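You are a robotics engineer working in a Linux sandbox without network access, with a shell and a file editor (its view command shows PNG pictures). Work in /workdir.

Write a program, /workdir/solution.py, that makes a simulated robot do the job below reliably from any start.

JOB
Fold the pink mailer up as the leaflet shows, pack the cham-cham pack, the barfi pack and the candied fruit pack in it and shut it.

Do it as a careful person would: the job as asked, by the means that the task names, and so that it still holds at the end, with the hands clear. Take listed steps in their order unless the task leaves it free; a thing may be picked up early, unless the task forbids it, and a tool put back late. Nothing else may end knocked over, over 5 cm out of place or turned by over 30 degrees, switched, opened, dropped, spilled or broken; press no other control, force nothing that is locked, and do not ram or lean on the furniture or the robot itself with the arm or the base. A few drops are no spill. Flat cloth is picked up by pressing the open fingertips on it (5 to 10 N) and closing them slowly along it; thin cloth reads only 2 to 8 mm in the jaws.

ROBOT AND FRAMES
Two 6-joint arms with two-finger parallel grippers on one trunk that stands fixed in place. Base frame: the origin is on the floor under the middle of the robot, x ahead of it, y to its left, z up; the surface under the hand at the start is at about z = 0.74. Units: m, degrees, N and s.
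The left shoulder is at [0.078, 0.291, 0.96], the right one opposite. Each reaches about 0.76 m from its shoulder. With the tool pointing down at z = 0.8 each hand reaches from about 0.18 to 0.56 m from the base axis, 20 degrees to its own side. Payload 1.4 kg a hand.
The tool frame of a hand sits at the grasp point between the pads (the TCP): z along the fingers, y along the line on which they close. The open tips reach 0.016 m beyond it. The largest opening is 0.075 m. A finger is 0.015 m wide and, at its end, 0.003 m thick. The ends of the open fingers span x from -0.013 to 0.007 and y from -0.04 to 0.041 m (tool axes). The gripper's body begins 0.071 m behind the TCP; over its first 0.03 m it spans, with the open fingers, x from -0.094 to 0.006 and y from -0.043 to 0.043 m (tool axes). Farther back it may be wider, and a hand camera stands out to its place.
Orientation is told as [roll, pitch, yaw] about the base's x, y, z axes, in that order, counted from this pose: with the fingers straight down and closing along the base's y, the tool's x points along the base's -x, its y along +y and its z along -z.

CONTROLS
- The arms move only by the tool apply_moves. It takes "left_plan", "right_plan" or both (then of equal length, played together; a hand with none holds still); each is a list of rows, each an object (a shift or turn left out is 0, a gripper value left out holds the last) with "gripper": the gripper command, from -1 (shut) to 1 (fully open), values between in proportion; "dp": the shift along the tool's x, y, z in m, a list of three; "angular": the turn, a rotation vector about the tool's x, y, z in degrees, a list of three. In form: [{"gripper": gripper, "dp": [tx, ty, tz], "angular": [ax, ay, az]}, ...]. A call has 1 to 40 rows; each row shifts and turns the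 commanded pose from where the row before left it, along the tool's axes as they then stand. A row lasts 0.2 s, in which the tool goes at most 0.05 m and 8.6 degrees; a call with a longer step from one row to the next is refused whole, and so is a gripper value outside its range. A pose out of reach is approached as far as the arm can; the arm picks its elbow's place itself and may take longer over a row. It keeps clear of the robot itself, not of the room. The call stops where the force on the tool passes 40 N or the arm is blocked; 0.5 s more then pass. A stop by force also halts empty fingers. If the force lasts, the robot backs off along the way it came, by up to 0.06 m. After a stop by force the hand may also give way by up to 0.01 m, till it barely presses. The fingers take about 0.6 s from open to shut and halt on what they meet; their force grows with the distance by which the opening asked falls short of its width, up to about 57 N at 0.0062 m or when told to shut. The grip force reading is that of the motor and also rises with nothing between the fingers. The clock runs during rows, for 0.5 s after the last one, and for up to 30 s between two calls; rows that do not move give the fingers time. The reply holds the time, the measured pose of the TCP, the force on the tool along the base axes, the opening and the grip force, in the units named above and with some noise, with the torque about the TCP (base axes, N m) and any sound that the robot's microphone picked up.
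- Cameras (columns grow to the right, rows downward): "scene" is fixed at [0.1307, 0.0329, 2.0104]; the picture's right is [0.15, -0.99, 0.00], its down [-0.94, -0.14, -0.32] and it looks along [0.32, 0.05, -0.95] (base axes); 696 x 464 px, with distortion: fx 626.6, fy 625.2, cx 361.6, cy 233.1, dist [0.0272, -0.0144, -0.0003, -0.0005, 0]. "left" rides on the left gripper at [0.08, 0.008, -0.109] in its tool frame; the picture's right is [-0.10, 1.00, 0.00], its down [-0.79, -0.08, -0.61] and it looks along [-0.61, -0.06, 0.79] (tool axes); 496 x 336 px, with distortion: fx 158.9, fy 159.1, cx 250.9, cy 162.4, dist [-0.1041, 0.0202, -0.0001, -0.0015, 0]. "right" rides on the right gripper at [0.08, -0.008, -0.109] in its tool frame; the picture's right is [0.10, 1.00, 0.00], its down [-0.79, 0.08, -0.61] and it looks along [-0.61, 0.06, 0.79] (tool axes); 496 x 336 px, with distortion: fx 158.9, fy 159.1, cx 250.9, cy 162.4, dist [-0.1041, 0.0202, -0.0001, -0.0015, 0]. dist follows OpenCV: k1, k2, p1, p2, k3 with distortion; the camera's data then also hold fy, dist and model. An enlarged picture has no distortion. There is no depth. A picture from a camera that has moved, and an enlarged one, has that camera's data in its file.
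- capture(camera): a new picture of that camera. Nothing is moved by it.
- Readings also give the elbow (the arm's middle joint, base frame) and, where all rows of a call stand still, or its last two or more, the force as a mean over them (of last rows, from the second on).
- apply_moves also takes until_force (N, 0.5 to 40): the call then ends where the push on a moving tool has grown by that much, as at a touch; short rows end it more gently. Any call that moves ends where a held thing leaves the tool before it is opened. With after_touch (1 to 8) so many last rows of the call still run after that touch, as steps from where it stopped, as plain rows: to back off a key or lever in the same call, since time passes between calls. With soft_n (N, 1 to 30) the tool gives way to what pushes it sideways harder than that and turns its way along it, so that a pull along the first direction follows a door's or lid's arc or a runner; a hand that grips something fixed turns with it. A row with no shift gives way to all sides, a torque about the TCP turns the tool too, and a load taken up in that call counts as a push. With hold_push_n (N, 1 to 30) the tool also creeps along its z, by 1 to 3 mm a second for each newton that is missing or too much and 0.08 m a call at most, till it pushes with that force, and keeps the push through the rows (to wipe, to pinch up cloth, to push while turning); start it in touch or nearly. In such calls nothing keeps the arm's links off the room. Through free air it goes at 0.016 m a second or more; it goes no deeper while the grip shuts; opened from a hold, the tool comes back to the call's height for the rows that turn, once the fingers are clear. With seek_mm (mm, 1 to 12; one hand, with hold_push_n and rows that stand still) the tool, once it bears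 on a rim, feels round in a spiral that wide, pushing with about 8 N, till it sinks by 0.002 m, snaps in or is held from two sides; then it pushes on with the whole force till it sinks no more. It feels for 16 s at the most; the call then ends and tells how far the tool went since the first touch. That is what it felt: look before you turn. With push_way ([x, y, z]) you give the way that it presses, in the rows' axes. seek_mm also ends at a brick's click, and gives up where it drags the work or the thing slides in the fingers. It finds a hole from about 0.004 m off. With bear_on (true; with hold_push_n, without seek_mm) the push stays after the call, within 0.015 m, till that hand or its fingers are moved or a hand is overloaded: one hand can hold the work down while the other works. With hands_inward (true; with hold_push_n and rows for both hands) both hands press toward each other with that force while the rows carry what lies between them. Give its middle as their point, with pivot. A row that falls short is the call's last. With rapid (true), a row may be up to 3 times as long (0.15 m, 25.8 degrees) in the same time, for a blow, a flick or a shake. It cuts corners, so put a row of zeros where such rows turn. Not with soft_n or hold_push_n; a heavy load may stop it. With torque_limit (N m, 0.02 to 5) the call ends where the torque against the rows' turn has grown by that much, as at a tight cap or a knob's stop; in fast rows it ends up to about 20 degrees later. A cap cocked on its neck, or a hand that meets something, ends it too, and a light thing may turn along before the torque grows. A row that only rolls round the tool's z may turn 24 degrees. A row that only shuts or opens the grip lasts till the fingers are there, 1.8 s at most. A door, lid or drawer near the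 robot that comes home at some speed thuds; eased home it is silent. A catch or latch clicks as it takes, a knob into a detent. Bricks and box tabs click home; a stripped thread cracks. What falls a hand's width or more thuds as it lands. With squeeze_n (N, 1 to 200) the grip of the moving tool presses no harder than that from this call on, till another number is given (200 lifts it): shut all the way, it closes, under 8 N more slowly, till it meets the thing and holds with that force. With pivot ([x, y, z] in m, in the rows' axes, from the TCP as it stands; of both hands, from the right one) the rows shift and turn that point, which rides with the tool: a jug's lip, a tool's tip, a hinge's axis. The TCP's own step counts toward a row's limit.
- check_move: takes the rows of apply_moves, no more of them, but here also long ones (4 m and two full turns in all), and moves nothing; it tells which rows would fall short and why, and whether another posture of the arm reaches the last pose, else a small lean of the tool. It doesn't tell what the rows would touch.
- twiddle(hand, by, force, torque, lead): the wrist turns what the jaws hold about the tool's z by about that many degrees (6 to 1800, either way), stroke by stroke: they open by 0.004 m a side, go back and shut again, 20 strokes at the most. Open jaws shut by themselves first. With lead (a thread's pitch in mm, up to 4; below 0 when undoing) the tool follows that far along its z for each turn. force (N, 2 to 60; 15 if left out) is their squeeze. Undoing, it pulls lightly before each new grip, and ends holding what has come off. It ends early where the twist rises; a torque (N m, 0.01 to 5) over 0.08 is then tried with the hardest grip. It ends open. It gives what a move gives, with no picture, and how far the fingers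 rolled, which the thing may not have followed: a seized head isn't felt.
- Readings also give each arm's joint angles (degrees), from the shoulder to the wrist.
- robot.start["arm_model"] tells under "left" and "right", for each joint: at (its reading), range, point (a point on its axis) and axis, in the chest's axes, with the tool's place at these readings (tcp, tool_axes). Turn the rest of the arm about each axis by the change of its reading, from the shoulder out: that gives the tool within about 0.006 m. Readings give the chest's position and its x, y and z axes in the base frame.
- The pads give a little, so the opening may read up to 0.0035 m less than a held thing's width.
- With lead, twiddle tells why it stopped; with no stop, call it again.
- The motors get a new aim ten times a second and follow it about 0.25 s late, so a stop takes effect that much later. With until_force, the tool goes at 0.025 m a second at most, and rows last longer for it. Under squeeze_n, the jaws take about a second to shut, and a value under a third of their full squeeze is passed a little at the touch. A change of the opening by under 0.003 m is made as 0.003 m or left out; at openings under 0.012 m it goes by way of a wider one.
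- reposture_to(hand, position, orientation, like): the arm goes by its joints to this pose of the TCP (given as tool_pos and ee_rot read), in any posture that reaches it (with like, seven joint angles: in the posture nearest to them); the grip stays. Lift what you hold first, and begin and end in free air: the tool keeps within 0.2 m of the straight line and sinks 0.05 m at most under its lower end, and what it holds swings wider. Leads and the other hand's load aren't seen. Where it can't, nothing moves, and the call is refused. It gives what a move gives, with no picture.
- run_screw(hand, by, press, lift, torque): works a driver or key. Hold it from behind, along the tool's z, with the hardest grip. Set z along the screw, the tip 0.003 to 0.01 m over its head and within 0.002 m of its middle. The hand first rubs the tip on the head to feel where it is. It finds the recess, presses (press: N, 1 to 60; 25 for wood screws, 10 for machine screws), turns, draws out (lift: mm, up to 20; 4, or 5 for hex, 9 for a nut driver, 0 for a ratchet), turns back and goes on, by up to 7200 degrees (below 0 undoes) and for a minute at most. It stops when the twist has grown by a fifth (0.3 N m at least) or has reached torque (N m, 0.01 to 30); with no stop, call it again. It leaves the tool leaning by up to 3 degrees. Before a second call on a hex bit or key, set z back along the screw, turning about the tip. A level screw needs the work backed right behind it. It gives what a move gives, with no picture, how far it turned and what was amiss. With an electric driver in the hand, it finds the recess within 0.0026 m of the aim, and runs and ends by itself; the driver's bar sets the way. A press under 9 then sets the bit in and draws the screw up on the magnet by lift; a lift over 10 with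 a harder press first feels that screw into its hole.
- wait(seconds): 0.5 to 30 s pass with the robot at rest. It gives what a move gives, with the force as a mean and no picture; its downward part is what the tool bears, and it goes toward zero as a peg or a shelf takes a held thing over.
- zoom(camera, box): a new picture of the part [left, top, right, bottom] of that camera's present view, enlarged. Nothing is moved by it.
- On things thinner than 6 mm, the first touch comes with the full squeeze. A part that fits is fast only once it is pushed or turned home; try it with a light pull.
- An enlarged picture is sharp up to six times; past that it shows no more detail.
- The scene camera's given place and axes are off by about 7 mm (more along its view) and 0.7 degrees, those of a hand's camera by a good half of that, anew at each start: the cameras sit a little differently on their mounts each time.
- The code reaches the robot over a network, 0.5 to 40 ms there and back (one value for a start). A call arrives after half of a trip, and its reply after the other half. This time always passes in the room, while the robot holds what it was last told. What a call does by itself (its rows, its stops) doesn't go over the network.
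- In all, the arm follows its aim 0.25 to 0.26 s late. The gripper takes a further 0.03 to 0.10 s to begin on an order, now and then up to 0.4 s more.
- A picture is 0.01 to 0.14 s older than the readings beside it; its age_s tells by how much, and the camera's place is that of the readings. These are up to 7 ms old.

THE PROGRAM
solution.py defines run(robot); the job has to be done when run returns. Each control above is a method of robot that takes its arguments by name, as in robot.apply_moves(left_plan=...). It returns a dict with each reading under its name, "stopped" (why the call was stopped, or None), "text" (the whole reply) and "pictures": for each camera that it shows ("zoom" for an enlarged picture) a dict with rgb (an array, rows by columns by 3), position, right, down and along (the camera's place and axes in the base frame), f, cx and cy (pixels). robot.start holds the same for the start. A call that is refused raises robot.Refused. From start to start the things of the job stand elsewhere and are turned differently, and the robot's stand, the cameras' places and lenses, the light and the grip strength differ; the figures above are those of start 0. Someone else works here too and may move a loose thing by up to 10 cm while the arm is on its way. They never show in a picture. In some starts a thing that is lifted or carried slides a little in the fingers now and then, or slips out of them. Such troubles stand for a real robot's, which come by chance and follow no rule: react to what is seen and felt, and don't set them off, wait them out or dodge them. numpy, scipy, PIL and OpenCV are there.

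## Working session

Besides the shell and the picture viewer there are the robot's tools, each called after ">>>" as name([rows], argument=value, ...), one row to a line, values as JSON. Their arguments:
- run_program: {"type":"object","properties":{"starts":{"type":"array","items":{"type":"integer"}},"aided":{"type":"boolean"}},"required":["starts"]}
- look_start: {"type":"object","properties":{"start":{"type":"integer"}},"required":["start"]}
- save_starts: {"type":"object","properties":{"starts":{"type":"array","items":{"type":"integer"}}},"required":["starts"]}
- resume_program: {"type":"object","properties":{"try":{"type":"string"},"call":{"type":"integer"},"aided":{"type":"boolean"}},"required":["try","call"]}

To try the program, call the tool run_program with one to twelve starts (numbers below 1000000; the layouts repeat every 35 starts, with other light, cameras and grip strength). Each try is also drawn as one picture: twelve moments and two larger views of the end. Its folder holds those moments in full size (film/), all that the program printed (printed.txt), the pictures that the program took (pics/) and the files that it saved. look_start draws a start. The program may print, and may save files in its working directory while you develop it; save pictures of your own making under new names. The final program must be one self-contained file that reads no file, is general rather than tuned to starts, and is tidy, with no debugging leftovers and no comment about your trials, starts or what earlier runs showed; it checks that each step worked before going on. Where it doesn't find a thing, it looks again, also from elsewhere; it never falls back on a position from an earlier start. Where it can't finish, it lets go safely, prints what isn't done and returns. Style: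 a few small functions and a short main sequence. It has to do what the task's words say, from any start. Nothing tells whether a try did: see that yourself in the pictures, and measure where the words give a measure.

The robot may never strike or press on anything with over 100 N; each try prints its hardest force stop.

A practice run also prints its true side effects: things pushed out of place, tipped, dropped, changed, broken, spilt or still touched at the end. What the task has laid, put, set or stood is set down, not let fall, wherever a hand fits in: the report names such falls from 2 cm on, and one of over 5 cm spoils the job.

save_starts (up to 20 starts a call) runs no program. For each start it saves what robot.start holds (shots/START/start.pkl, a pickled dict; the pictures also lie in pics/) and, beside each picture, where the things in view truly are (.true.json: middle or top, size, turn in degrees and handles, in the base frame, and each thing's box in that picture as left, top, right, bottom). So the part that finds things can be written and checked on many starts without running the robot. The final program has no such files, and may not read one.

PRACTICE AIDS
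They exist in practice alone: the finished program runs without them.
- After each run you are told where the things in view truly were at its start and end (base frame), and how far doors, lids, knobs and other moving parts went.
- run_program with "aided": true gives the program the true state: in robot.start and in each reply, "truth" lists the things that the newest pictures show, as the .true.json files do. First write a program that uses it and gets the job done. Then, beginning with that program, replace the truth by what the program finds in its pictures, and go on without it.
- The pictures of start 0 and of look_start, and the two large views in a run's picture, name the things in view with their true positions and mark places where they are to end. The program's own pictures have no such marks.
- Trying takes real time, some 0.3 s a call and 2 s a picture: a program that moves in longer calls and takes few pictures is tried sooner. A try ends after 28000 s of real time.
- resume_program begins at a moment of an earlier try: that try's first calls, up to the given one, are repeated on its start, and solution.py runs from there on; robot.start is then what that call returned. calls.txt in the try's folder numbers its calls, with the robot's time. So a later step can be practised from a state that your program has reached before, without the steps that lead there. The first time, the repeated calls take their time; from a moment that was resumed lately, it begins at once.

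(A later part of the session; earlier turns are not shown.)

```bash
cd /workdir && cat src/a_core.py src/e_work.py
```

```text
"""Fold the pink mailer, pack the three packs in it and shut it.

Lengths are in millimetres and angles in degrees. A pose is a 4 x 4 matrix. The mailer's own frame has its
origin under the middle of its floor, u along the long side, v toward the lid and z up.
"""
import re
from operator import itemgetter

import cv2
import numpy as np
from scipy.optimize import least_squares
from scipy.spatial.transform import Rotation

TABLE = 740.0
CARD = 3.0
TIP = 16.0
JOINTS = [0, 1, 3, 4, 5, 6]
SAG = np.array([0, 0.05, 0.3, 0.1, 0, 0])
SLACK = 10
STIFFNESS = np.array([80, 80, 80, 10, 10, 10])
X, Y, Z = np.eye(3)


class Failed(Exception):
    """A step did not work out."""


# ---------------------------------------------------------------- poses

def rot(vector):
    return cv2.Rodrigues(np.radians(np.asarray(vector, float)))[0]


def rot_vector(matrix):
    return np.degrees(Rotation.from_matrix(matrix[:3, :3]).as_rotvec())


def pose(position=(0, 0, 0), rotation=np.eye(3)):
    result = np.eye(4)
    result[:3, :3], result[:3, 3] = rotation, position
    return result


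def turn_about(point, vector):
    rotation = rot(vector)
    return pose(point - rotation @ point, rotation)


def nudge(six):
    return pose(six[:3], rot(six[3:]))


def inverse(frame):
    return pose(-frame[:3, :3].T @ frame[:3, 3], frame[:3, :3].T)


def place(frame, points):
    return np.asarray(points, float) @ frame[:3, :3].T + frame[:3, 3]


def unit(vector):
    vector = np.asarray(vector, float)
    return vector / (np.linalg.norm(vector, axis=-1, keepdims=True) + 1e-12)


def blend(a, b, share):
    return pose(a[:3, 3] + share * (b[:3, 3] - a[:3, 3]),
                rot(share * rot_vector(b[:3, :3] @ a[:3, :3].T)) @ a[:3, :3])


def aim(position, fingers, camera):
    """Pose of the fingertips with the fingers along one direction and the camera's stick toward another."""
    z = unit(fingers)
    y = unit(np.cross(z, camera))
    return pose(position, np.column_stack([np.cross(y, z), y, z]))


def raised(target, height):
    return pose(height * Z) @ target


def polar(centre, radius, angle):
    return np.add(centre, radius * np.array([np.cos(np.radians(angle)), np.sin(np.radians(angle))]))


def slope(angle):
    return np.tan(np.radians(angle))


def wrap(angle):
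    return (angle + 180) % 360 - 180


def gap(a, b):
    return np.linalg.norm(a[:3, 3] - b[:3, 3]), np.linalg.norm(rot_vector(a[:3, :3] @ b[:3, :3].T))


# ---------------------------------------------------------------- arms

class Hand:
    """One arm: its kinematics, its calibration and what it was last told."""

    def __init__(self, start, name):
        model = start["arm_model"][name]
        chest = np.array(start["chest position"])
        self.name, self.side = name, 1 if name == "left" else -1
        self.zero, self.range = np.array(model["at"])[JOINTS], np.array(model["range"])[JOINTS]
        self.range[2, 0] = 18
        self.points = 1000 * (np.array(model["point"])[JOINTS] + chest)
        self.axes = unit(np.array(model["axis"])[JOINTS])
        self.tool = pose(1000 * (model["tcp"] + chest), Rotation.from_matrix(np.array(model["tool_axes"]).T).as_matrix())
        self.offsets, self.base = np.zeros(6), np.eye(4)
        self.lead, self.load, self.doubt, self.opening, self.gain = np.zeros(6), np.zeros(6), 0.5, 75.0, 1
        self.read(start)
        self.goal, self.command = self.q.copy(), self.reading
        self.mount = inverse(self.tips()) @ camera_pose(start["pictures"][name])

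    def read(self, reply):
        rotation = Rotation.from_euler("xyz", reply[self.name + "_ee_rot"], degrees=True).as_matrix()
        self.reading = pose(1000 * np.array(reply[self.name + "_tool_pos"]), rotation @ np.diag([-1, 1, -1]))
        self.q = self.solve(self.reading, np.array(reply[self.name + "_joint angles"])[JOINTS])[0]
        self.width = 1000 * reply[self.name + "_gripper_width"]

    def chain(self, q):
        """Tool pose, joint points and joint axes as the motors reckon them."""
        frame, points, axes = np.eye(4), [], []
        for point, axis, angle in zip(self.points, self.axes, q - self.zero):
            points.append(place(frame, point))
            axes.append(frame[:3, :3] @ axis)
            frame = frame @ turn_about(point, axis * angle)
        return frame @ self.tool, np.array(points), np.array(axes)

    def solve(self, target, q):
        """Joint angles for a tool pose, and by how much they miss it."""
        for _ in range(40):
            tool, points, axes = self.chain(q)
            error = np.r_[target[:3, 3] - tool[:3, 3], 2 * rot_vector(target[:3, :3] @ tool[:3, :3].T)]
            miss = np.linalg.norm(error)
            if miss < 0.03:
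                break
            jacobian = np.vstack([np.radians(np.cross(axes, tool[:3, 3] - points)).T, 2 * axes.T])
            step = np.linalg.solve(jacobian.T @ jacobian + (0.005 + 0.02 * miss) * np.eye(6), jacobian.T @ error)
            q = np.clip(q + step, *self.range.T)
        return q, miss

    def tips(self, q=None):
        """True pose of the point between the fingertips."""
        return self.base @ self.chain((self.q if q is None else q) + self.offsets)[0] @ pose(TIP * Z)

    def joints_for(self, tips, q):
        q, miss = self.solve(inverse(self.base) @ tips @ pose(-TIP * Z), q + self.offsets)
        return q - self.offsets, miss

    def posture_for(self, tips, slack=1):
        """Joint angles for a fingertip pose with the elbow up and the wrist the usual way round, or None."""
        best = (None, slack)
        for roll in (0, -85, 85):
            start = np.array([-20 * self.side, 35, 90, 20, 90, roll], float)
            best = min(best, self.joints_for(tips, start), key=itemgetter(1))
            if best[1] < 0.5:
                break
        return best[0]

    def reaches(self, *targets):
        """Whether the arm gets to all these poses with something to spare."""
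        for target in targets:
            far = np.linalg.norm(place(target, [-44, 0, -185]) - self.points[1]) > 600
            q = None if far else self.posture_for(target)
            if q is None or q[2] < 25 or abs(q[3]) > 80 or abs(q[5]) > 108:
                return False
        return True

    def route(self, *targets):
        """Fingertip poses along straight lines, turned on the way as the wrist's joints allow."""
        path, q = [], self.goal
        for target in targets:
            end = self.posture_for(target, SLACK)
            if end is None:
                raise Failed(f"the {self.name} hand cannot reach {target[:3, 3].round()}")
            for share in (0.25, 0.5, 0.75, 1):
                path.append(pose(blend(self.tips(q), target, share)[:3, 3], self.tips(q + share * (end - q))[:3, :3]))
            q = end
        return path

    def friction(self, q):
        """How far each joint trails its aim."""
        points = self.chain(q)[1]
        reach = np.linalg.norm((points[4] - points[0])[:2])
        return np.array([0.31, 0.25 + reach / 700, 0.42, 0.2, 0.48, 0.43])

    def give(self, q, load):
        """How far each joint gives way when the fingertips exert a force (N) and a torque (N m)."""
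        tool, points, axes = self.chain(q)
        levers = np.cross(axes, place(tool, TIP * Z) - points) / 1000
        return np.degrees((levers @ load[:3] + axes @ load[3:]) / STIFFNESS)

    def commands(self, path):
        """Tool poses to command so that the soft joints follow a path of fingertip poses, loads and openings."""
        result, q, lead = [], self.goal, self.lead
        for target, load, opening in path:
            new, miss = self.joints_for(target, q)
            if miss > SLACK:
                raise Failed(f"the {self.name} hand cannot reach {target[:3, 3].round()}")
            lead, q = np.clip(lead + (new - q) / 0.12, -1, 1), new
            aimed = np.clip(q + lead * self.friction(q) - SAG + self.give(q, load), *self.range.T)
            result.append((self.chain(aimed)[0], q, lead, load, opening))
        return result

    def resync(self):
        """After a move through free air, correct the record of the commanded pose by where the arm came to rest."""
        implied = self.chain(self.q + self.lead * self.friction(self.q) - SAG)[0]
        self.command = blend(self.command, implied, self.doubt)
        self.doubt = max(0.15, self.doubt / (1 + self.doubt))


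def camera_pose(picture):
    axes = np.column_stack([picture["right"], picture["down"], picture["along"]])
    return pose(1000 * np.array(picture["position"]), Rotation.from_matrix(axes).as_matrix())


def row_between(a, b):
    step = inverse(a) @ b
    return {"dp": (step[:3, 3] / 1000).tolist(), "angular": rot_vector(step).tolist()}


class Rig:
    """The robot with both hands."""

    def __init__(self, robot):
        self.robot = robot
        self.left, self.right = self.hands = Hand(robot.start, "left"), Hand(robot.start, "right")
        self.clicks = 0

    def move(self, plans, step=25.0, grip=None, rest=0, **options):
        """Lead hands through stations, at so many mm a row; plans maps a hand to a station or to a list of them.

        A station is a fingertip pose, or a tuple of such a pose, the load that the hand is to exert there and
        perhaps its opening.
        """
        def station(hand, target, load=(), opening=None):
            return target, np.r_[load, np.zeros(6)][:6], hand.opening if opening is None else opening

        for hand, opening in (grip or {}).items():
            hand.opening = opening
        plans = {h: [station(h, h.tips(h.goal), h.load)] + [station(h, *(s if isinstance(s, tuple) else [s]))
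                                                            for s in (p if isinstance(p, list) else [p])]
                 for h, p in plans.items()}
        length = max(map(len, plans.values()))
        plans = {h: p + p[-1:] * (length - len(p)) for h, p in plans.items()}
        paths = {h: [] for h in plans}
        for i in range(1, length):
            gaps = np.array([[*gap(p[i - 1][0], p[i][0]), np.linalg.norm(p[i][1] - p[i - 1][1])] for p in plans.values()])
            count = max(1, int(np.ceil((gaps / [step, min(7, step), 2.5]).max() - 0.01)))
            for hand, p in plans.items():
                (a, *from_a), (b, *to_b) = p[i - 1:i + 1]
                paths[hand] += [(blend(a, b, t), *(x + t * (y - x) for x, y in zip(from_a, to_b)))
                                for t in np.arange(1, count + 1) / count]
        self.play(self.in_short_rows({h: h.commands(p + p[-1:] * rest) for h, p in paths.items()}), **options)

    @staticmethod
    def in_short_rows(commands):
        rows = {hand: [] for hand in commands}
        last = {hand: hand.command for hand in commands}
        for steps in zip(*commands.values()):
            gaps = np.array([gap(last[hand], s[0]) for hand, s in zip(commands, steps)]).max(0)
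            count = int(max(gaps[0] / 48, gaps[1] / 8.3)) + 1
            for hand, (target, *state) in zip(commands, steps):
                rows[hand] += [(blend(last[hand], target, (k + 1) / count), *state) for k in range(count)]
                last[hand] = target
        return rows

    def play(self, rows, **options):
        """Send the rows, going on after those that fall a little short or after which a grip comes free."""
        while any(rows.values()):
            parts = {hand: steps[:40] for hand, steps in rows.items()}
            plans = {hand.name + "_plan": [dict(row_between(before, s[0]), gripper=s[-1] / 37.5 - 1)
                                           for before, s in zip([hand.command] + [s[0] for s in part], part)]
                     for hand, part in parts.items()}
            reply = self.robot.apply_moves(**plans, **options)
            self.clicks += "click" in reply["text"]
            stop = re.search(r"row (\d+)", reply["stopped"] or "")
            short = re.search(r"(\w+) hand out of reach.*?row (\d+).*?short by ([\d.]+) m and ([\d.]+) deg", reply["text"])
            played = max(1, int(stop[1] if stop else short[2] if short else 40))
            for hand, part in parts.items():
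                before, now = ([(hand.command,)] + part[:played])[-2:]
                hand.command, hand.goal, hand.lead, hand.load, hand.opening = now
                if short and short[1] == hand.name:
                    missing = np.array([1000 * float(short[3]), float(short[4])]) / np.maximum(gap(before[0], now[0]), 1)
                    hand.command, hand.doubt = blend(now[0], before[0], min(1, missing.max())), 1.0
            for hand in self.hands:
                hand.read(reply)
                if reply["stopped"]:
                    hand.command, hand.doubt = hand.reading, 1.0
            if reply["stopped"] and "left the tool" not in reply["stopped"] or short and float(short[3]) > 0.03:
                for hand in self.hands:
                    hand.goal, (hand.lead, hand.load) = hand.q, np.zeros((2, 6))
                raise Failed(reply["stopped"] or short[0])
            rows = {hand: steps[played:] for hand, steps in rows.items()}
            rows = self.in_short_rows(rows) if stop or short else rows

    def travel(self, targets, grip=None):
        """Take hands through free air to a pose, or through a list of them; the jaws open at once but close halfway."""
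        plans = {}
        for hand, poses in targets.items():
            route, opening = hand.route(*(poses if isinstance(poses, list) else [poses])), (grip or {}).get(hand, hand.opening)
            plans[hand] = [(target, (), opening if i > 1 else max(opening, hand.opening)) for i, target in enumerate(route)]
        self.move(plans, step=35, grip={hand: plan[0][2] for hand, plan in plans.items()}, rest=1)
        for hand in targets:
            hand.resync()

    def grip(self, openings, rest=3, **options):
        """Open or shut the jaws of hands where they are."""
        self.move({hand: (hand.tips(hand.goal), hand.load) for hand in openings}, grip=openings, rest=rest, **options)

    def back_off(self, hands, back=0, up=0):
        """Take the load off hands and draw them back along their fingers, then up."""
        starts = {hand: hand.tips(hand.goal) for hand in hands}
        self.move({hand: [start, start @ pose(-back * Z), raised(start @ pose(-back * Z), up)]
                   for hand, start in starts.items()}, step=15)

    def view(self, hand):
        """A new picture of a hand's camera."""
        return View(self.robot.capture(camera=hand.name)["pictures"][hand.name], hand)


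# ---------------------------------------------------------------- pictures

def project(lens, frame, points):
    local = place(inverse(frame), points)
    x, y = (local[..., i] / np.maximum(local[..., 2], 1) for i in (0, 1))
    if "dist" in lens:
        k1, k2, p1, p2 = lens["dist"][:4]
        r = np.minimum(x * x + y * y, 5)
        f = 1 + k1 * r + k2 * r * r
        x, y = x * f + 2 * p1 * x * y + p2 * (r + 2 * x * x), y * f + p1 * (r + 2 * y * y) + 2 * p2 * x * y
    return np.stack([lens["cx"] + lens["f"] * x, lens["cy"] + lens.get("fy", lens["f"]) * y], -1)


class View:
    """A picture of a hand's camera."""

    def __init__(self, picture, hand):
        self.hand, self.q = hand, hand.q
        self.lens = {key: value for key, value in picture.items() if key != "rgb"}
        self.image = cv2.GaussianBlur(np.asarray(picture["rgb"], np.float32)[..., :3], (0, 0), 0.6)

    @property
    def frame(self):
        """The camera's pose by the hand's present calibration."""
        return self.hand.tips(self.q) @ self.hand.mount

    def sample(self, pixels):
        """Colours at a grid of pixels; black outside the picture."""
        return cv2.remap(self.image, pixels.astype(np.float32), None, cv2.INTER_LINEAR) * np.float32(self.hand.gain)

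    def colours(self, points):
        return self.sample(project(self.lens, self.frame, points))


def ramp(values, low, high):
    return np.clip((values - low) / (high - low), 0, 1)


def magenta(colours):
    return (colours[..., 0] + colours[..., 2]) / 2 - colours[..., 1]


def pinkness(colours):
    return magenta(colours) / (colours.mean(-1) + 25)


def hsv(colours):
    return np.moveaxis(cv2.cvtColor(colours / 255, cv2.COLOR_RGB2HSV), -1, 0)


def in_sight(colours):
    """0 where a picture ends or shows the black and blue-grey robot, else 1."""
    hue, saturation, value = hsv(colours)
    brown = np.maximum(0, colours[..., 0] - colours[..., 2]) / 128
    return ramp(value + brown, 0.1, 0.2) * ~((abs(hue - 212) < 16) & (value < 0.5) & (saturation > 0.2))


def pink(colours):
    """1 for the mailer's colour, -1 for any other, 0 for no telling."""
    return (2 * ramp(pinkness(colours), 0.025, 0.125) - 1) * in_sight(colours)


def lilac(colours, lit):
    """1 for the mailer's colour where it is nearly as bright as lit, 0 for the maroon that it takes on in shade."""
    (red, green, blue), brightness = np.moveaxis(colours, -1, 0), colours.mean(-1)
    return ramp((blue - green - 0.2 * (red - green)) / (brightness + 25), 0.01, 0.05) * ramp(brightness / lit, 0.58, 0.72)


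def tinted(low, high, least, slant, dimmest=0.1):
    """The same for a range of hues with a least saturation and value; in shade the hue falls as the saturation rises."""
    def evidence(colours):
        hue, saturation, value = hsv(colours)
        hue, shade = (hue + 30) % 360 - 30, np.maximum(0, saturation - least - 0.18)
        share = ramp(hue + slant * shade, low - 4, low + 4) * ramp(hue + 35 * shade, high + 4, high - 4)
        share *= ramp(saturation, least - 0.07, least + 0.07) * ramp(value, dimmest - 0.05, dimmest + 0.05)
        return (2 * share - 1) * in_sight(colours)
    return evidence


# ---------------------------------------------------------------- the work place

BLANK_CENTRE = np.array([0, 45, 0])
PRY_SPOT = np.array([45, -119, 0])  # a fingertip comes down here and must not catch on the table's edge


def lookouts(hand, box):
    """Poses for a look at the mailer from its side and from the front, the better one first."""
    upright = box.angles["back"] > 30
    x, y = np.clip(box.at([0, 35, 0])[:2], [330, -60], [480, 110])
    beside = aim([x, y + hand.side * 170, TABLE + 230 + 60 * upright],
                 [(x - 300) / 800 + 0.22 * upright, -0.58 * hand.side, -1], hand.side * Y)
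    before = aim([max(x - 70, 330), y + hand.side * 215, TABLE + 190], [0.21, 0, -1], -X)
    return [before, beside] if upright else [beside, before]


class Work:
    """The robot at its table, with what it has seen of the mailer, the packs and the room round them."""

    def __init__(self, rig):
        blank, self.views = calibrate(rig)
        self.rig, self.box, self.loose, self.others = rig, Box(blank), packs(), np.zeros(GRID.shape[:2], bool)
        table = mosaic(self.views, bare, 0) > 0.45
        edge = GRID[0, (table[abs(GRID[:, 0, 1]) < 350].mean(0) > 0.25).argmax(), 0]
        self.brink = GRID[..., 0] <= edge + 10
        for pack in self.loose:
            self.locate(pack, self.views)
        known = footprint(flat(blank), 12) | footprint([pack.solids()[0] for pack in self.loose], 20)
        self.others = things(self.views, ~table & ~known & ~self.brink)
        right = GRID[self.others & (abs(GRID[..., 0] - 380) < 130) & (GRID[..., 1] < -150)][:, 1].max(initial=-650)
        y = np.clip(right + 275, 0, 50)
        sites = [on_table(400 - d, max(y, d / 2), np.clip(d - 86, -86, -40)) for d in (0, -30, -60, *range(5, 60, 5))]
        self.front_site = self.farthest([site for site in sites if abs(place(site, PRY_SPOT)[0] - edge) > 25])
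        self.ear_site = self.farthest([on_table(x, y, -90) for x in range(385, 320, -5)])
        self.turning_centre = self.farthest_centre()
        self.tray_site = on_table(405, np.clip(right + 335, 0, 95), -90)

    def farthest(self, sites):
        """The first of these places for the flat blank that the things behind it leave free, or else the last."""
        return next((site for site in sites if not (footprint(flat(site), 5) & self.others).any()), sites[-1])

    def farthest_centre(self):
        """A place for the blank's centre where it has room to turn."""
        centre, room = place(self.front_site, BLANK_CENTRE), clearance(self.others)
        while centre[0] > 340 and room[cell_of(centre)] < 235:
            centre -= 5 * X
        return centre

    def round_lid(self, hand, target):
        """Poses that lead from a pose behind the upright lid out to its side; none for a pose elsewhere."""
        u, v, z = place(inverse(self.box.frame), target[:3, 3])
        if self.box.angles["back"] < 70 or v < 70:
            return []
        points = [[-hand.side * max(-hand.side * u, 220), at, max(z, 110)] for at in (v, 70)]
        poses = [pose(self.box.at(point), target[:3, :3]) for point in points]
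        return [via for via in poses if hand.posture_for(via) is not None]

    def travel(self, targets, grip=None):
        """Take hands through free air to a pose, or through a list of them, and round the lid where they pass it."""
        routes = {}
        for hand, poses in targets.items():
            routes[hand], last = [], hand.tips(hand.goal)
            for target in poses if isinstance(poses, list) else [poses]:
                out, back = self.round_lid(hand, last), self.round_lid(hand, target)
                routes[hand] += ([] if out and back else out + back[::-1]) + [target]
                last = target
        self.rig.travel(routes, grip)

    def look(self, expected=None, hands=None):
        """Draw hands back and fit the mailer to their pictures; expected holds the angles of creases just worked on."""
        expected, hands = expected or {}, hands or self.rig.hands
        guess = self.box.bent(expected)
        for choice in (0, 1):
            self.travel({hand: lookouts(hand, guess)[choice] for hand in hands}, grip=dict.fromkeys(hands, 0))
            self.views = self.views[:choice * len(hands)] + [self.rig.view(hand) for hand in hands]
            self.box, agreed = fit_box(self.views, guess, list(expected), self.others | self.brink)
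            if agreed > 0.88:
                return
        if agreed < 0.5:
            raise Failed("the mailer does not look as it should")

    def find(self, pack, views, reach=None):
        """Search pictures for a pack, on the whole table or within reach of its last place; tells whether it is there."""
        free = (clearance(~self.others) <= 10) & ~self.brink & (footprint(pack.solids(), reach) if reach else True)
        evidence = np.where(free, mosaic(views, pack.colour, pack.size[2] * 0.7), -1)
        if reach:
            evidence += 0.3 * footprint(pack.solids())
        rough, cover = search(evidence, pack.solids, range(0, 180, 12))[0], list(self.box.solids()) * (self.box.angles["back"] > 30)
        frame, agreed = max((fit_pack(views, pack, rough, colour, cover) for colour in (pack.colour, pack.shaded)), key=itemgetter(1))
        if agreed < 0.4 or not free[cell_of(frame[:3, 3])]:
            return False
        turned = pack.frame is not None and abs(wrap(angle_of(frame) - angle_of(pack.frame))) > 90
        pack.frame = shifted(frame, [0, 0, 180 * turned])
        return True

    def locate(self, pack, views, reach=None):
        """Find a pack in these pictures, or else look for it all over the table from one place after another."""
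        places, more = [(330, 250, 0), (400, 330, 25), (330, 200, -25), (290, 380, 0)], []
        while not (self.find(pack, more) if more else views and self.find(pack, views, reach)):
            if not places:
                raise Failed(f"the {pack.name} is nowhere to be seen")
            x, y, turn = places.pop(0)
            self.travel({h: aim([x, h.side * y, TABLE + 200], -Z, rot(h.side * turn * Z) @ -X) for h in self.rig.hands})
            more += map(self.rig.view, self.rig.hands)

    def attempt(self, action, *arguments, hands=None):
        """Carry out an action; if the robot cannot finish it, its hands let go and draw back. Tells whether it finished."""
        try:
            action(self, *arguments)
            return True
        except (Failed, self.rig.robot.Refused):
            release(self.rig, hands)
            return False

    def perform(self, expected, action, *arguments):
        """Attempt an action and look at the outcome; expected holds the angles that it should leave."""
        done = self.attempt(action, *arguments)
        self.look(expected if done else {name: self.box.angles[name] for name in expected})
        return done


def release(rig, hands=None):
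    """Open both hands, or those named, and take them up and away from the work."""
    for hand in hands or rig.hands:
        try:
            rig.move({hand: hand.tips()}, grip={hand: min(75, hand.width + 20)}, rest=2, squeeze_n=200)
            rig.back_off([hand], 40, np.clip(TABLE + 110 - hand.tips()[2, 3], 0, 60))
        except (Failed, rig.robot.Refused):
            continue


# ---------------------------------------------------------------- fingertips

def lean(frame, point, s, out, back, camera=-Y):
    """Fingertip pose at a point of the mailer, the wrist leaning out to side s and back toward the robot."""
    return frame @ aim(point, [-s * slope(out), slope(back), -1], camera)


def lowest(target):
    """The same pose, shifted so that the lowest corner of the shut fingertips takes the place of their middle."""
    return target @ pose(np.sign(target[2, :3]) * [6, 2.5, 0])


def by_pad(target, behind, opening):
    """The same pose, shifted so that the pad on the side `behind` takes the place of the fingertips' middle."""
    return target @ pose([6 * np.clip(6 * target[2, 0], -1, 1), -np.sign(target[:3, 1] @ behind) * opening / 2, 0])


def over(target, height=100):
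    """The same pose, at least so high above the table."""
    return raised(target, max(0, TABLE + height - target[2, 3]))


def hand_on(rig, s):
    """The hand on side s of the mailer and the other one."""
    return (rig.right, rig.left)[::s]


def take_card(rig, grips):
    """Move open hands onto panels and shut them."""
    rig.move(grips, step=12)
    rig.grip(dict.fromkeys(grips, 0))
    if any(not 0.7 < hand.width < 7 for hand in grips):
        raise Failed("the card is not in the jaws")


def slide(work, paths, force, friction=0.55):
    """Press shut fingertips on something and slide it along the table; paths maps hands to lists of poses."""
    rig = work.rig
    work.travel({hand: [over(path[0], 70), raised(path[0], 20)] for hand, path in paths.items()}, grip=dict.fromkeys(paths, 0))
    rig.move({hand: [path[0], (path[0], -force * Z)] for hand, path in paths.items()}, step=10)
    rig.move({hand: [(b, force * (friction * unit(b[:3, 3] - a[:3, 3]) - Z)) for a, b in zip(path, path[1:])]
              for hand, path in paths.items()}, step=5, rest=1)
    rig.back_off(paths, up=50)


def leaning_in(hand, points, camera=None):
    """Poses of a fingertip on points, leaning toward its shoulder as far as it must to reach them, or None."""
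    inward = unit((points[0] - hand.points[0]) * [1, 1, 0])
    for tilt in range(14, 40 if camera is None else 60, 5):
        path = [lowest(aim(point, slope(tilt) * inward - Z, -X if camera is None else camera)) for point in points]
        if hand.reaches(path[0], path[len(path) // 2], path[-1], over(path[0], 70)):
            return path
```

```bash
cd /workdir && cat src/f_packs.py src/h_lid.py
```

```text
# ---------------------------------------------------------------- handling the packs

def hand_balls(opening):
    """Balls (x, y, z, radius) that cover a hand up to its wrist, in the frame of its fingertips."""
    half = opening / 2
    jaw = [(0, half + 2, -6, 7), (-8, half + 3, -22, 13), (-20, half + 6, -45, 20), (-15, half + 12, -80, 27),
           (-65, half + 12, -80, 30)]
    return np.array(jaw + [(x, -y, z, r) for x, y, z, r in jaw]
                    + [(35, 0, -138, 20), (87, 0, -136, 26), (-44, 0, -135, 35), (-44, 0, -190, 50)])


class Surroundings:
    """What a hand must keep clear of while it handles one pack, as clearances at several heights.

    Other things look larger than they are, so their rims right beside the pack are discounted.
    """

    def __init__(self, work, pack, box):
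        packs_ = [other.solids()[0] for other in work.loose if other is not pack]
        panels_ = [(corners[:, 2].max() - TABLE, corners) for corners in box.solids()]
        self.taken = work.others | footprint(packs_) | work.brink
        self.layers = [(height, clearance(cells)) for height, cells in (
            (25, footprint(packs_)), (30, work.others & ~footprint(pack.solids(), 25)),
            (95, work.others & ~footprint(pack.solids(), 55)),
            (62, footprint([corners for top, corners in panels_ if top > 10])),
            (280, footprint([corners for top, corners in panels_ if top > 70])))]

    def admit(self, hand, tips, opening):
        """Whether there is room for a hand in this pose and for its forearm."""
        balls = hand_balls(opening)
        centres = place(tips, balls[:, :3])
        forearm = centres[-1] + np.outer([70, 140, 210], unit((hand.points[0] - centres[-1]) * [1, 1, 0]) + 0.3 * Z)
        centres, radii = np.vstack([centres, forearm]), np.r_[balls[:, 3], 45, 45, 45]
        return not any(((centres[:, 2] - radii < TABLE + height) & (room[cell_of(centres)] < radii)).any()
                       for height, room in self.layers)


def holding(pack, turn, pitch):
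    """Fingertip pose in a pack's frame for a grip with the camera toward its x, turned by an angle."""
    return pose(rotation=rot(turn * Z)) @ aim([0, 0, pack.size[2] - 11], -Z - slope(pitch) * X, X)


def opening_for(pack, turn):
    return min(75, pack.size[0 if turn % 180 else 1] + 22)


def hands_for(rig, frame):
    """The hand on the side of a place and, near the middle, the other one too."""
    return [hand for hand in rig.hands[::1 if frame[1, 3] > 0 else -1] if hand.side * frame[1, 3] > -90]


def choose_grip(rig, pack, frames, around, any_side=False):
    """A hand, turn and pitch with which a pack can be held in all these frames, or None."""
    turns = (0, 180, 90, 270) if any_side and pack.size[0] < 60 else (0, 180)
    for hand in hands_for(rig, frames[0]):
        for pitch in (12, 22, 32, 40):
            for turn in turns:
                grips = [frame @ holding(pack, turn, pitch) for frame in frames]
                if all(around.admit(hand, grip, opening_for(pack, turn)) for grip in grips) \
                        and hand.reaches(*grips, *(raised(grip, 70) for grip in grips)):
                    return hand, turn, pitch


def pick_up(work, pack, also=None):
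    """Look at a pack from close by, grip it and lift it; returns the hand, turn and pitch of the grip.

    With also, the grip is one that serves to put it down in that frame as well.
    """
    rig, around = work.rig, Surroundings(work, pack, work.box)
    for _ in range(4):
        choice = choose_grip(rig, pack, [pack.frame] + ([] if also is None else [also]), around, also is not None)
        if choice is None:
            raise Failed(f"there is no room to grip the {pack.name}")
        hand, turn, pitch = choice
        grip, opening = pack.frame @ holding(pack, turn, pitch), opening_for(pack, turn)
        work.travel({hand: raised(grip, 70)}, grip={hand: 75})
        before = pack.frame
        work.locate(pack, [rig.view(hand)], 120)
        if np.all(np.less(gap(before, pack.frame), (15, 12))):
            break
    grip = pack.frame @ holding(pack, turn, pitch)
    rig.move({hand: [raised(grip, 40), grip]}, grip={hand: opening}, step=15, rest=1)
    rig.grip({hand: 0}, rest=8, squeeze_n=7)
    rig.move({hand: raised(grip, 20)}, step=10)
    check_held(hand, pack, turn)
    return choice


def check_held(hand, pack, turn):
    if abs(hand.width + 1.5 - pack.size[0 if turn % 180 else 1]) > 5:
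        raise Failed(f"the {pack.name} is not in the jaws")


def deliver(work, hand, pack, turn, poses):
    """Take a pack that has just been lifted through poses; if the arm cannot, lower it again where it was."""
    lifted = hand.tips(hand.goal)
    try:
        work.travel({hand: poses})
    except (Failed, work.rig.robot.Refused):
        work.travel({hand: [over(lifted, hand.tips()[2, 3] - TABLE), raised(lifted, -20)]})
        raise
    check_held(hand, pack, turn)


def set_aside(work, pack, goal):
    """Lift a pack and set it down elsewhere on the table."""
    rig = work.rig
    hand, turn, pitch = pick_up(work, pack, goal)
    start, end = (frame @ holding(pack, turn, pitch) for frame in (pack.frame, goal))
    deliver(work, hand, pack, turn, [raised(start, 40), raised(end, 40)])
    rig.move({hand: end}, step=10, rest=2)
    rig.grip({hand: opening_for(pack, turn)}, squeeze_n=200)
    rig.back_off([hand], up=70)
    pack.frame = goal
    work.find(pack, [rig.view(hand)], 60)


def pull(work, pack, hand, path):
    """Draw a pack that cannot be gripped where it lies nearer, with the fingertips hooked over its far edge."""
    slide(work, {hand: path}, force=2)
    pack.frame = pose(path[-1][:3, 3] - path[0][:3, 3]) @ pack.frame
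    work.look()
    work.locate(pack, work.views, 120)


def hooking(hand, pack, way, around):
    """Poses that draw a pack along a way from behind its far edge, or from as near to that as the hand reaches."""
    far = 1 / np.max(np.abs(unit(way) @ pack.frame[:3, :3]) / np.divide(pack.size, 2))
    for beyond in (14, 8, 2, -10):
        start = place(pack.frame, (pack.size[2] - 11) * Z) - (far + beyond) * unit(way)
        for camera in (-X, hand.side * Y, -hand.side * Y):
            path = leaning_in(hand, [start + share * (way + beyond * unit(way)) for share in (0, 0.5, 1)], camera)
            if path and all(around.admit(hand, tips, 0) and place(tips, [87, 0, -136])[2] > TABLE + 45 for tips in path):
                return path


def plan_pull(work, pack, around):
    """A hand and the poses that draw a pack about toward its shoulder to a spot where it can be gripped, or None."""
    blocked = (around.taken | footprint(work.box.solids())) & ~footprint(pack.solids(), 5)
    for turn in (0, 15, -15, 30, -30, 45, -45, 60, -60):
        for hand in hands_for(work.rig, pack.frame):
            for length in range(60, 180, 20):
                way = length * rot(turn * Z) @ unit((hand.points[0] - pack.frame[:3, 3]) * [1, 1, 0])
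                goals = [pose(share * way) @ pack.frame for share in (0.7, 1)]
                if (footprint([np.vstack(pack.solids() + pack.solids(goals[1]))]) & blocked).any():
                    break
                if all(choose_grip(work.rig, pack, [goal], around, True) for goal in goals):
                    if path := hooking(hand, pack, way, around):
                        return hand, path
                    break


def plan_aside(work, pack, around, suits):
    """A spot near by and in easy reach that suits and to which the pack can be lifted, or None."""
    def effort(spot):
        stretch = min(np.linalg.norm((spot - hand.points[0])[:2]) for hand in work.rig.hands)
        return np.linalg.norm(spot - pack.frame[:3, 3]) + 2 * max(0, stretch - 500)

    taken = (clearance(around.taken) < 15) | footprint(work.box.solids())
    spots = GRID[::3, ::3][clearance(taken)[::3, ::3] > 20]
    for spot in sorted(spots, key=effort)[:900]:
        for turn in (0, 30, -30, 60, -60, 90, -90):
            goal = on_table(*spot[:2], angle_of(pack.frame) + turn)
            if not (footprint(pack.solids(goal)) & taken).any() and suits(goal) \
                    and choose_grip(work.rig, pack, [pack.frame, goal], around, True):
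                return goal


def rearrange(work, pack, suits):
    """Bring a pack to a spot that suits."""
    for _ in range(7):
        if suits(pack.frame, 0):
            return
        around = Surroundings(work, pack, work.box)
        if choose_grip(work.rig, pack, [pack.frame], around, True):
            goal = plan_aside(work, pack, around, lambda goal: suits(goal, 10))
            done = goal is None or work.attempt(set_aside, pack, goal)
        else:
            goal = plan_pull(work, pack, around)
            done = goal is None or work.attempt(pull, pack, *goal)
        if goal is None:
            return
        if not done:
            work.locate(pack, [])


def make_room(work):
    """Move those packs that lie where the mailer is to be folded, or where they could not be gripped later."""
    frames = itinerary(work, work.box.frame) + [work.ear_site, work.tray_site]
    frames = [blend(a, b, share) for a, b in zip(frames, frames[1:]) for share in np.linspace(0, 1, 12)]
    needed = [corners for frame in frames for corners in flat(frame)] + [cuboid(work.tray_site, (480, 70, 0))]
    room = clearance(footprint(needed))
    tray = Box(work.tray_site, TRAY)
    for pack in sorted(work.loose, key=lambda pack: -room[cell_of(pack.frame[:3, 3])]):
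        later = Surroundings(work, pack, tray)
        rearrange(work, pack, lambda frame, spare: room[footprint(pack.solids(frame))].min() > 8 + spare
                  and choose_grip(work.rig, pack, [frame], later))


def put_in(work, pack):
    """Carry a pack to its spot in the mailer and set it down there, leaning away from the upright lid."""
    rig, frame = work.rig, work.box.frame
    hand, turn, pitch = pick_up(work, pack)
    s, tilt = -hand.side, 19
    seat = pose(np.add(pack.spot, [0, 0, pack.size[1] / 2 * np.sin(np.radians(tilt))]), rot(tilt * X))
    down = frame @ seat @ holding(pack, 0 if s > 0 else 180, pitch)
    above = pose(work.box.way([0, -slope(tilt), 1]) * (80 - pack.spot[2])) @ down
    beside = pose(work.box.way([s * 130, -25, 20])) @ above
    deliver(work, hand, pack, turn, [raised(hand.tips(hand.goal), 70), beside, above])
    rig.move({hand: down}, step=10, rest=2)
    rig.grip({hand: pack.size[1] + 7}, squeeze_n=200)
    rig.move({hand: [above, beside]})


def is_packed(work, pack):
    """Whether the last pictures show the pack on its spot or, if it has slipped there, elsewhere in the mailer."""
    floor = footprint([cuboid(work.box.frame, (150, 95, 0))])
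    evidence = np.where(floor, mosaic(work.views, pack.shaded, pack.spot[2] + pack.size[2]), -1)
    elsewhere = raised(search(evidence, pack.solids, range(0, 180, 30))[0], pack.spot[2])
    fits = (fit_pack(work.views, pack, frame, pack.shaded) for frame in (work.box.frame @ pose(pack.spot), elsewhere))
    return any(agreed > 0.2 and floor[cell_of(found[:3, 3])] for found, agreed in fits)


def pack_all(work):
    """Put the packs in, in the order named."""
    def in_reach(frame, spare=0):
        return choose_grip(work.rig, pack, [frame], Surroundings(work, pack, work.box))

    for pack in list(work.loose):
        for again in range(4):
            if again or not in_reach(pack.frame):
                work.locate(pack, [])
                rearrange(work, pack, in_reach)
            work.perform({}, put_in, pack)
            if is_packed(work, pack):
                break
        else:
            raise Failed(f"the {pack.name} could not be put in")
        work.loose.remove(pack)


# ---------------------------------------------------------------- the lid

LID_SITE = on_table(462, -10, -89)


def on_wing(box, s, angle, back=0):
    return box.bent({("wing", s): angle}).panel(("wing", s)) @ aim([s * 108, 167, 1.5], [-s, -0.8, 0], -Y) @ pose(-back * Z)


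def across_wing(box, s, u, front, opening):
    """Station with the jaws across a wing's crease, one finger in front of the wing and one behind the lid."""
    return box.frame @ aim([s * u, front + opening / 2, 116], [-s, 0, -0.8], -Z), (), opening


def crease_wings(work):
    """Grip both wings, carry the mailer out by them, swing each past square, then pinch both flat onto the lid."""
    rig, box = work.rig, work.box
    there = Box(LID_SITE, box.angles)
    sides = {hand: -hand.side for hand in rig.hands}

    def both(stations, **options):
        rig.move({hand: stations(s) for hand, s in sides.items()}, **options)

    start = {s: box.angles["wing", s] for s in (1, -1)}
    rig.travel({hand: on_wing(box, s, start[s], 50) for hand, s in sides.items()}, grip=dict.fromkeys(sides, 40))
    take_card(rig, {hand: on_wing(box, s, start[s]) for hand, s in sides.items()})
    both(lambda s: [on_wing(Box(blend(box.frame, there.frame, share), box.angles), s, start[s] + share * (80 - start[s]))
                    for share in np.linspace(0, 1, 9)[1:]], step=10, rest=2)
    work.box = there
    for swings in ((0, 14, 28), (14, 0, -14, -28)):
        both(lambda s: [on_wing(there, s, 90 + s * swing) for swing in swings], step=12, rest=1)
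        rig.robot.wait(seconds=7)
    both(lambda s: [on_wing(there, s, angle) for angle in (80 - 15 * s, 70)], step=15)
    rig.grip(dict.fromkeys(sides, 24), rest=2)
    both(lambda s: [on_wing(there, s, 70, 35), pose(there.way(s * 35 * X)) @ on_wing(there, s, 60, 35),
                    across_wing(there, s, 120, 20, 38)], rest=1)
    both(lambda s: [across_wing(there, s, *at) for at in ((92, 20, 38), (76, 20, 38), (62, 21, 36), (50, 24, 32))], step=6, rest=1)
    both(lambda s: across_wing(there, s, 48, 45, 9), step=4, rest=7)
    both(lambda s: [across_wing(there, s, *at) for at in ((50, 24, 32), (76, 20, 38), (130, 20, 38))], step=10)


def fold_wings(work):
    """Crease the lid's wings so that they stand square to it."""
    for _ in range(3):
        work.perform({("wing", 1): 93, ("wing", -1): 93, "lid": 0}, crease_wings)
        if min(work.box.angles["wing", s] for s in (1, -1)) > 78:
            return
    raise Failed("the lid's wings do not stay folded")


def on_flap(box, angle, back=0):
    return box.bent({"flap": angle}).panel("flap") @ aim([51, 240, 1.5], [-slope(70), -1, 0], Y) @ pose(-back * Z)


def astride(box, lid, along, pitch, opening, load=(0, 0), off=0):
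    """Station with the back fingertip on the lid, so far from its hinge, and the front one toward the flap."""
    turn = rot(pitch * X)
    tip = box.bent({"lid": lid}).local([12, 109.5 + along, -off], "lid") - turn @ Y * opening / 2
    return box.frame @ pose(tip, turn @ aim(Z, [-slope(42), 0, -1], X)[:3, :3]), box.way([0, *load]), opening


def crease_flap(work):
    """Grip the flap from the side and bend it square; it springs back by almost half."""
    rig, box, hand = work.rig, work.box, work.rig.right
    there, start = Box(LID_SITE, box.angles), box.angles["flap"]
    rig.travel({hand: pose(box.way(15 * X)) @ on_flap(box, start + 8, 45)}, grip={hand: 44})
    take_card(rig, {hand: [on_flap(box, start + 4, 35), on_flap(box, start)]})
    rig.move({hand: on_flap(there, start)}, step=10)
    work.box = there
    rig.move({hand: [(on_flap(there, angle), -5 * Z) for angle in np.linspace(start, 96, 6)]}, step=8, rest=2)
    rig.robot.wait(seconds=7)
    rig.move({hand: [on_flap(there, 80), on_flap(there, 60)]}, step=12)
    rig.grip({hand: 24}, rest=2)
    rig.move({hand: on_flap(there, 60, 70)})


def fold_flap(work):
    """Crease the tuck flap."""
    for _ in range(3):
        work.perform({"flap": 56, "lid": 0}, crease_flap)
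        if work.box.angles["flap"] > 40:
            return
    raise Failed("the flap does not stay folded")


def tuck_in(work):
    """Push the flap past square with the front fingertip, wedge it against the lid and lead it in behind the front wall."""
    rig, box, hand = work.rig, work.box, work.rig.right

    def pushing(lid, flap, force):
        tip = box.bent({"lid": lid, "flap": flap}).local([0, 250, 0], "flap")
        return astride(box, 0, tip[2] - 56.5, 0, 48, (0, -force), off=tip[1] - 5)

    def wedging(lid, flap, on_flap_at, on_lid_at, load):
        bent = box.bent({"lid": lid, "flap": flap})
        chord = bent.local([0, 209 - on_lid_at, 0], "lid") - bent.local([0, 209 + on_flap_at, 0], "flap")
        return astride(box, lid, 99.5 - on_lid_at, np.degrees(np.arctan2(chord[2], chord[1])), np.linalg.norm(chord), load)

    first = pushing(0, 55, 0)[0]
    rig.travel({hand: raised(first, 55)}, grip={hand: 48})
    rig.move({hand: raised(first, 12)}, step=12)
    rig.move({hand: [pushing(*at) for at in ((0, 58, 0), (6, 75, 1.8), (10, 90, 3.5), (11, 102, 3.5), (12, 112, 3))]}, step=6, rest=1)
    rig.move({hand: [wedging(*at) for at in (
        (16, 112, 42, 22, (-1.2, -3.5)), (22, 112, 42, 24, (-2, -4)), (30, 112, 41, 26, (-1.8, -4)),
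        (42, 112, 40, 28, (-1.2, -4.2)), (54, 112, 40, 28, (-1, -4.2)), (62, 112, 38, 30, (-1, -4.2)),
        (70, 110, 33, 36, (-1, -4.2)))]}, step=6, rest=1)
    rig.move({hand: [astride(box, lid, 63, pitch, opening, (-1, -force)) for lid, pitch, opening, force in (
        (72, 12, 46, 5), (74, -12, 48, 5.5), (82, -12, 48, 6), (90, -12, 48, 9))]}, step=5, rest=3)
    rig.back_off([hand], up=60)


def press_lid(work):
    """Press the lid home near its front edge."""
    rig, hand = work.rig, work.rig.right
    spot = lowest(lean(work.box.frame, [8, -28, 61], 1, 22, 0, X))
    rig.travel({hand: [over(spot, 140), raised(spot, 45)]}, grip={hand: 0})
    rig.move({hand: [(spot, -2 * Z), (spot, -10 * Z)]}, step=6, rest=10)
    rig.back_off([hand], up=50)


def shut_lid(work):
    """Shut the lid with its wings and flap inside the walls."""
    for _ in range(4):
        work.attempt(tuck_in if work.box.angles["lid"] < 68 else press_lid)
        work.box = work.box.bent({"flap": 90, ("wing", 1): 92, ("wing", -1): 92})
        work.look({"lid": 88})
        if work.box.angles["lid"] > 86:
            return
    raise Failed("the lid does not stay shut")


# ---------------------------------------------------------------- the job

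STEPS = [make_room, fold_front, fold_ears, fold_right_side, fold_left_side, pack_all, fold_wings, fold_flap, shut_lid]


def run(robot):
    rig, steps = Rig(robot), list(STEPS)
    try:
        work = Work(rig)
        while steps:
            steps[0](work)
            steps.pop(0)
    except (Failed, robot.Refused) as error:
        release(rig)
        print(f"Stopped: {error}. Not done:", ", ".join(step.__name__.replace("_", " ") for step in steps))
```

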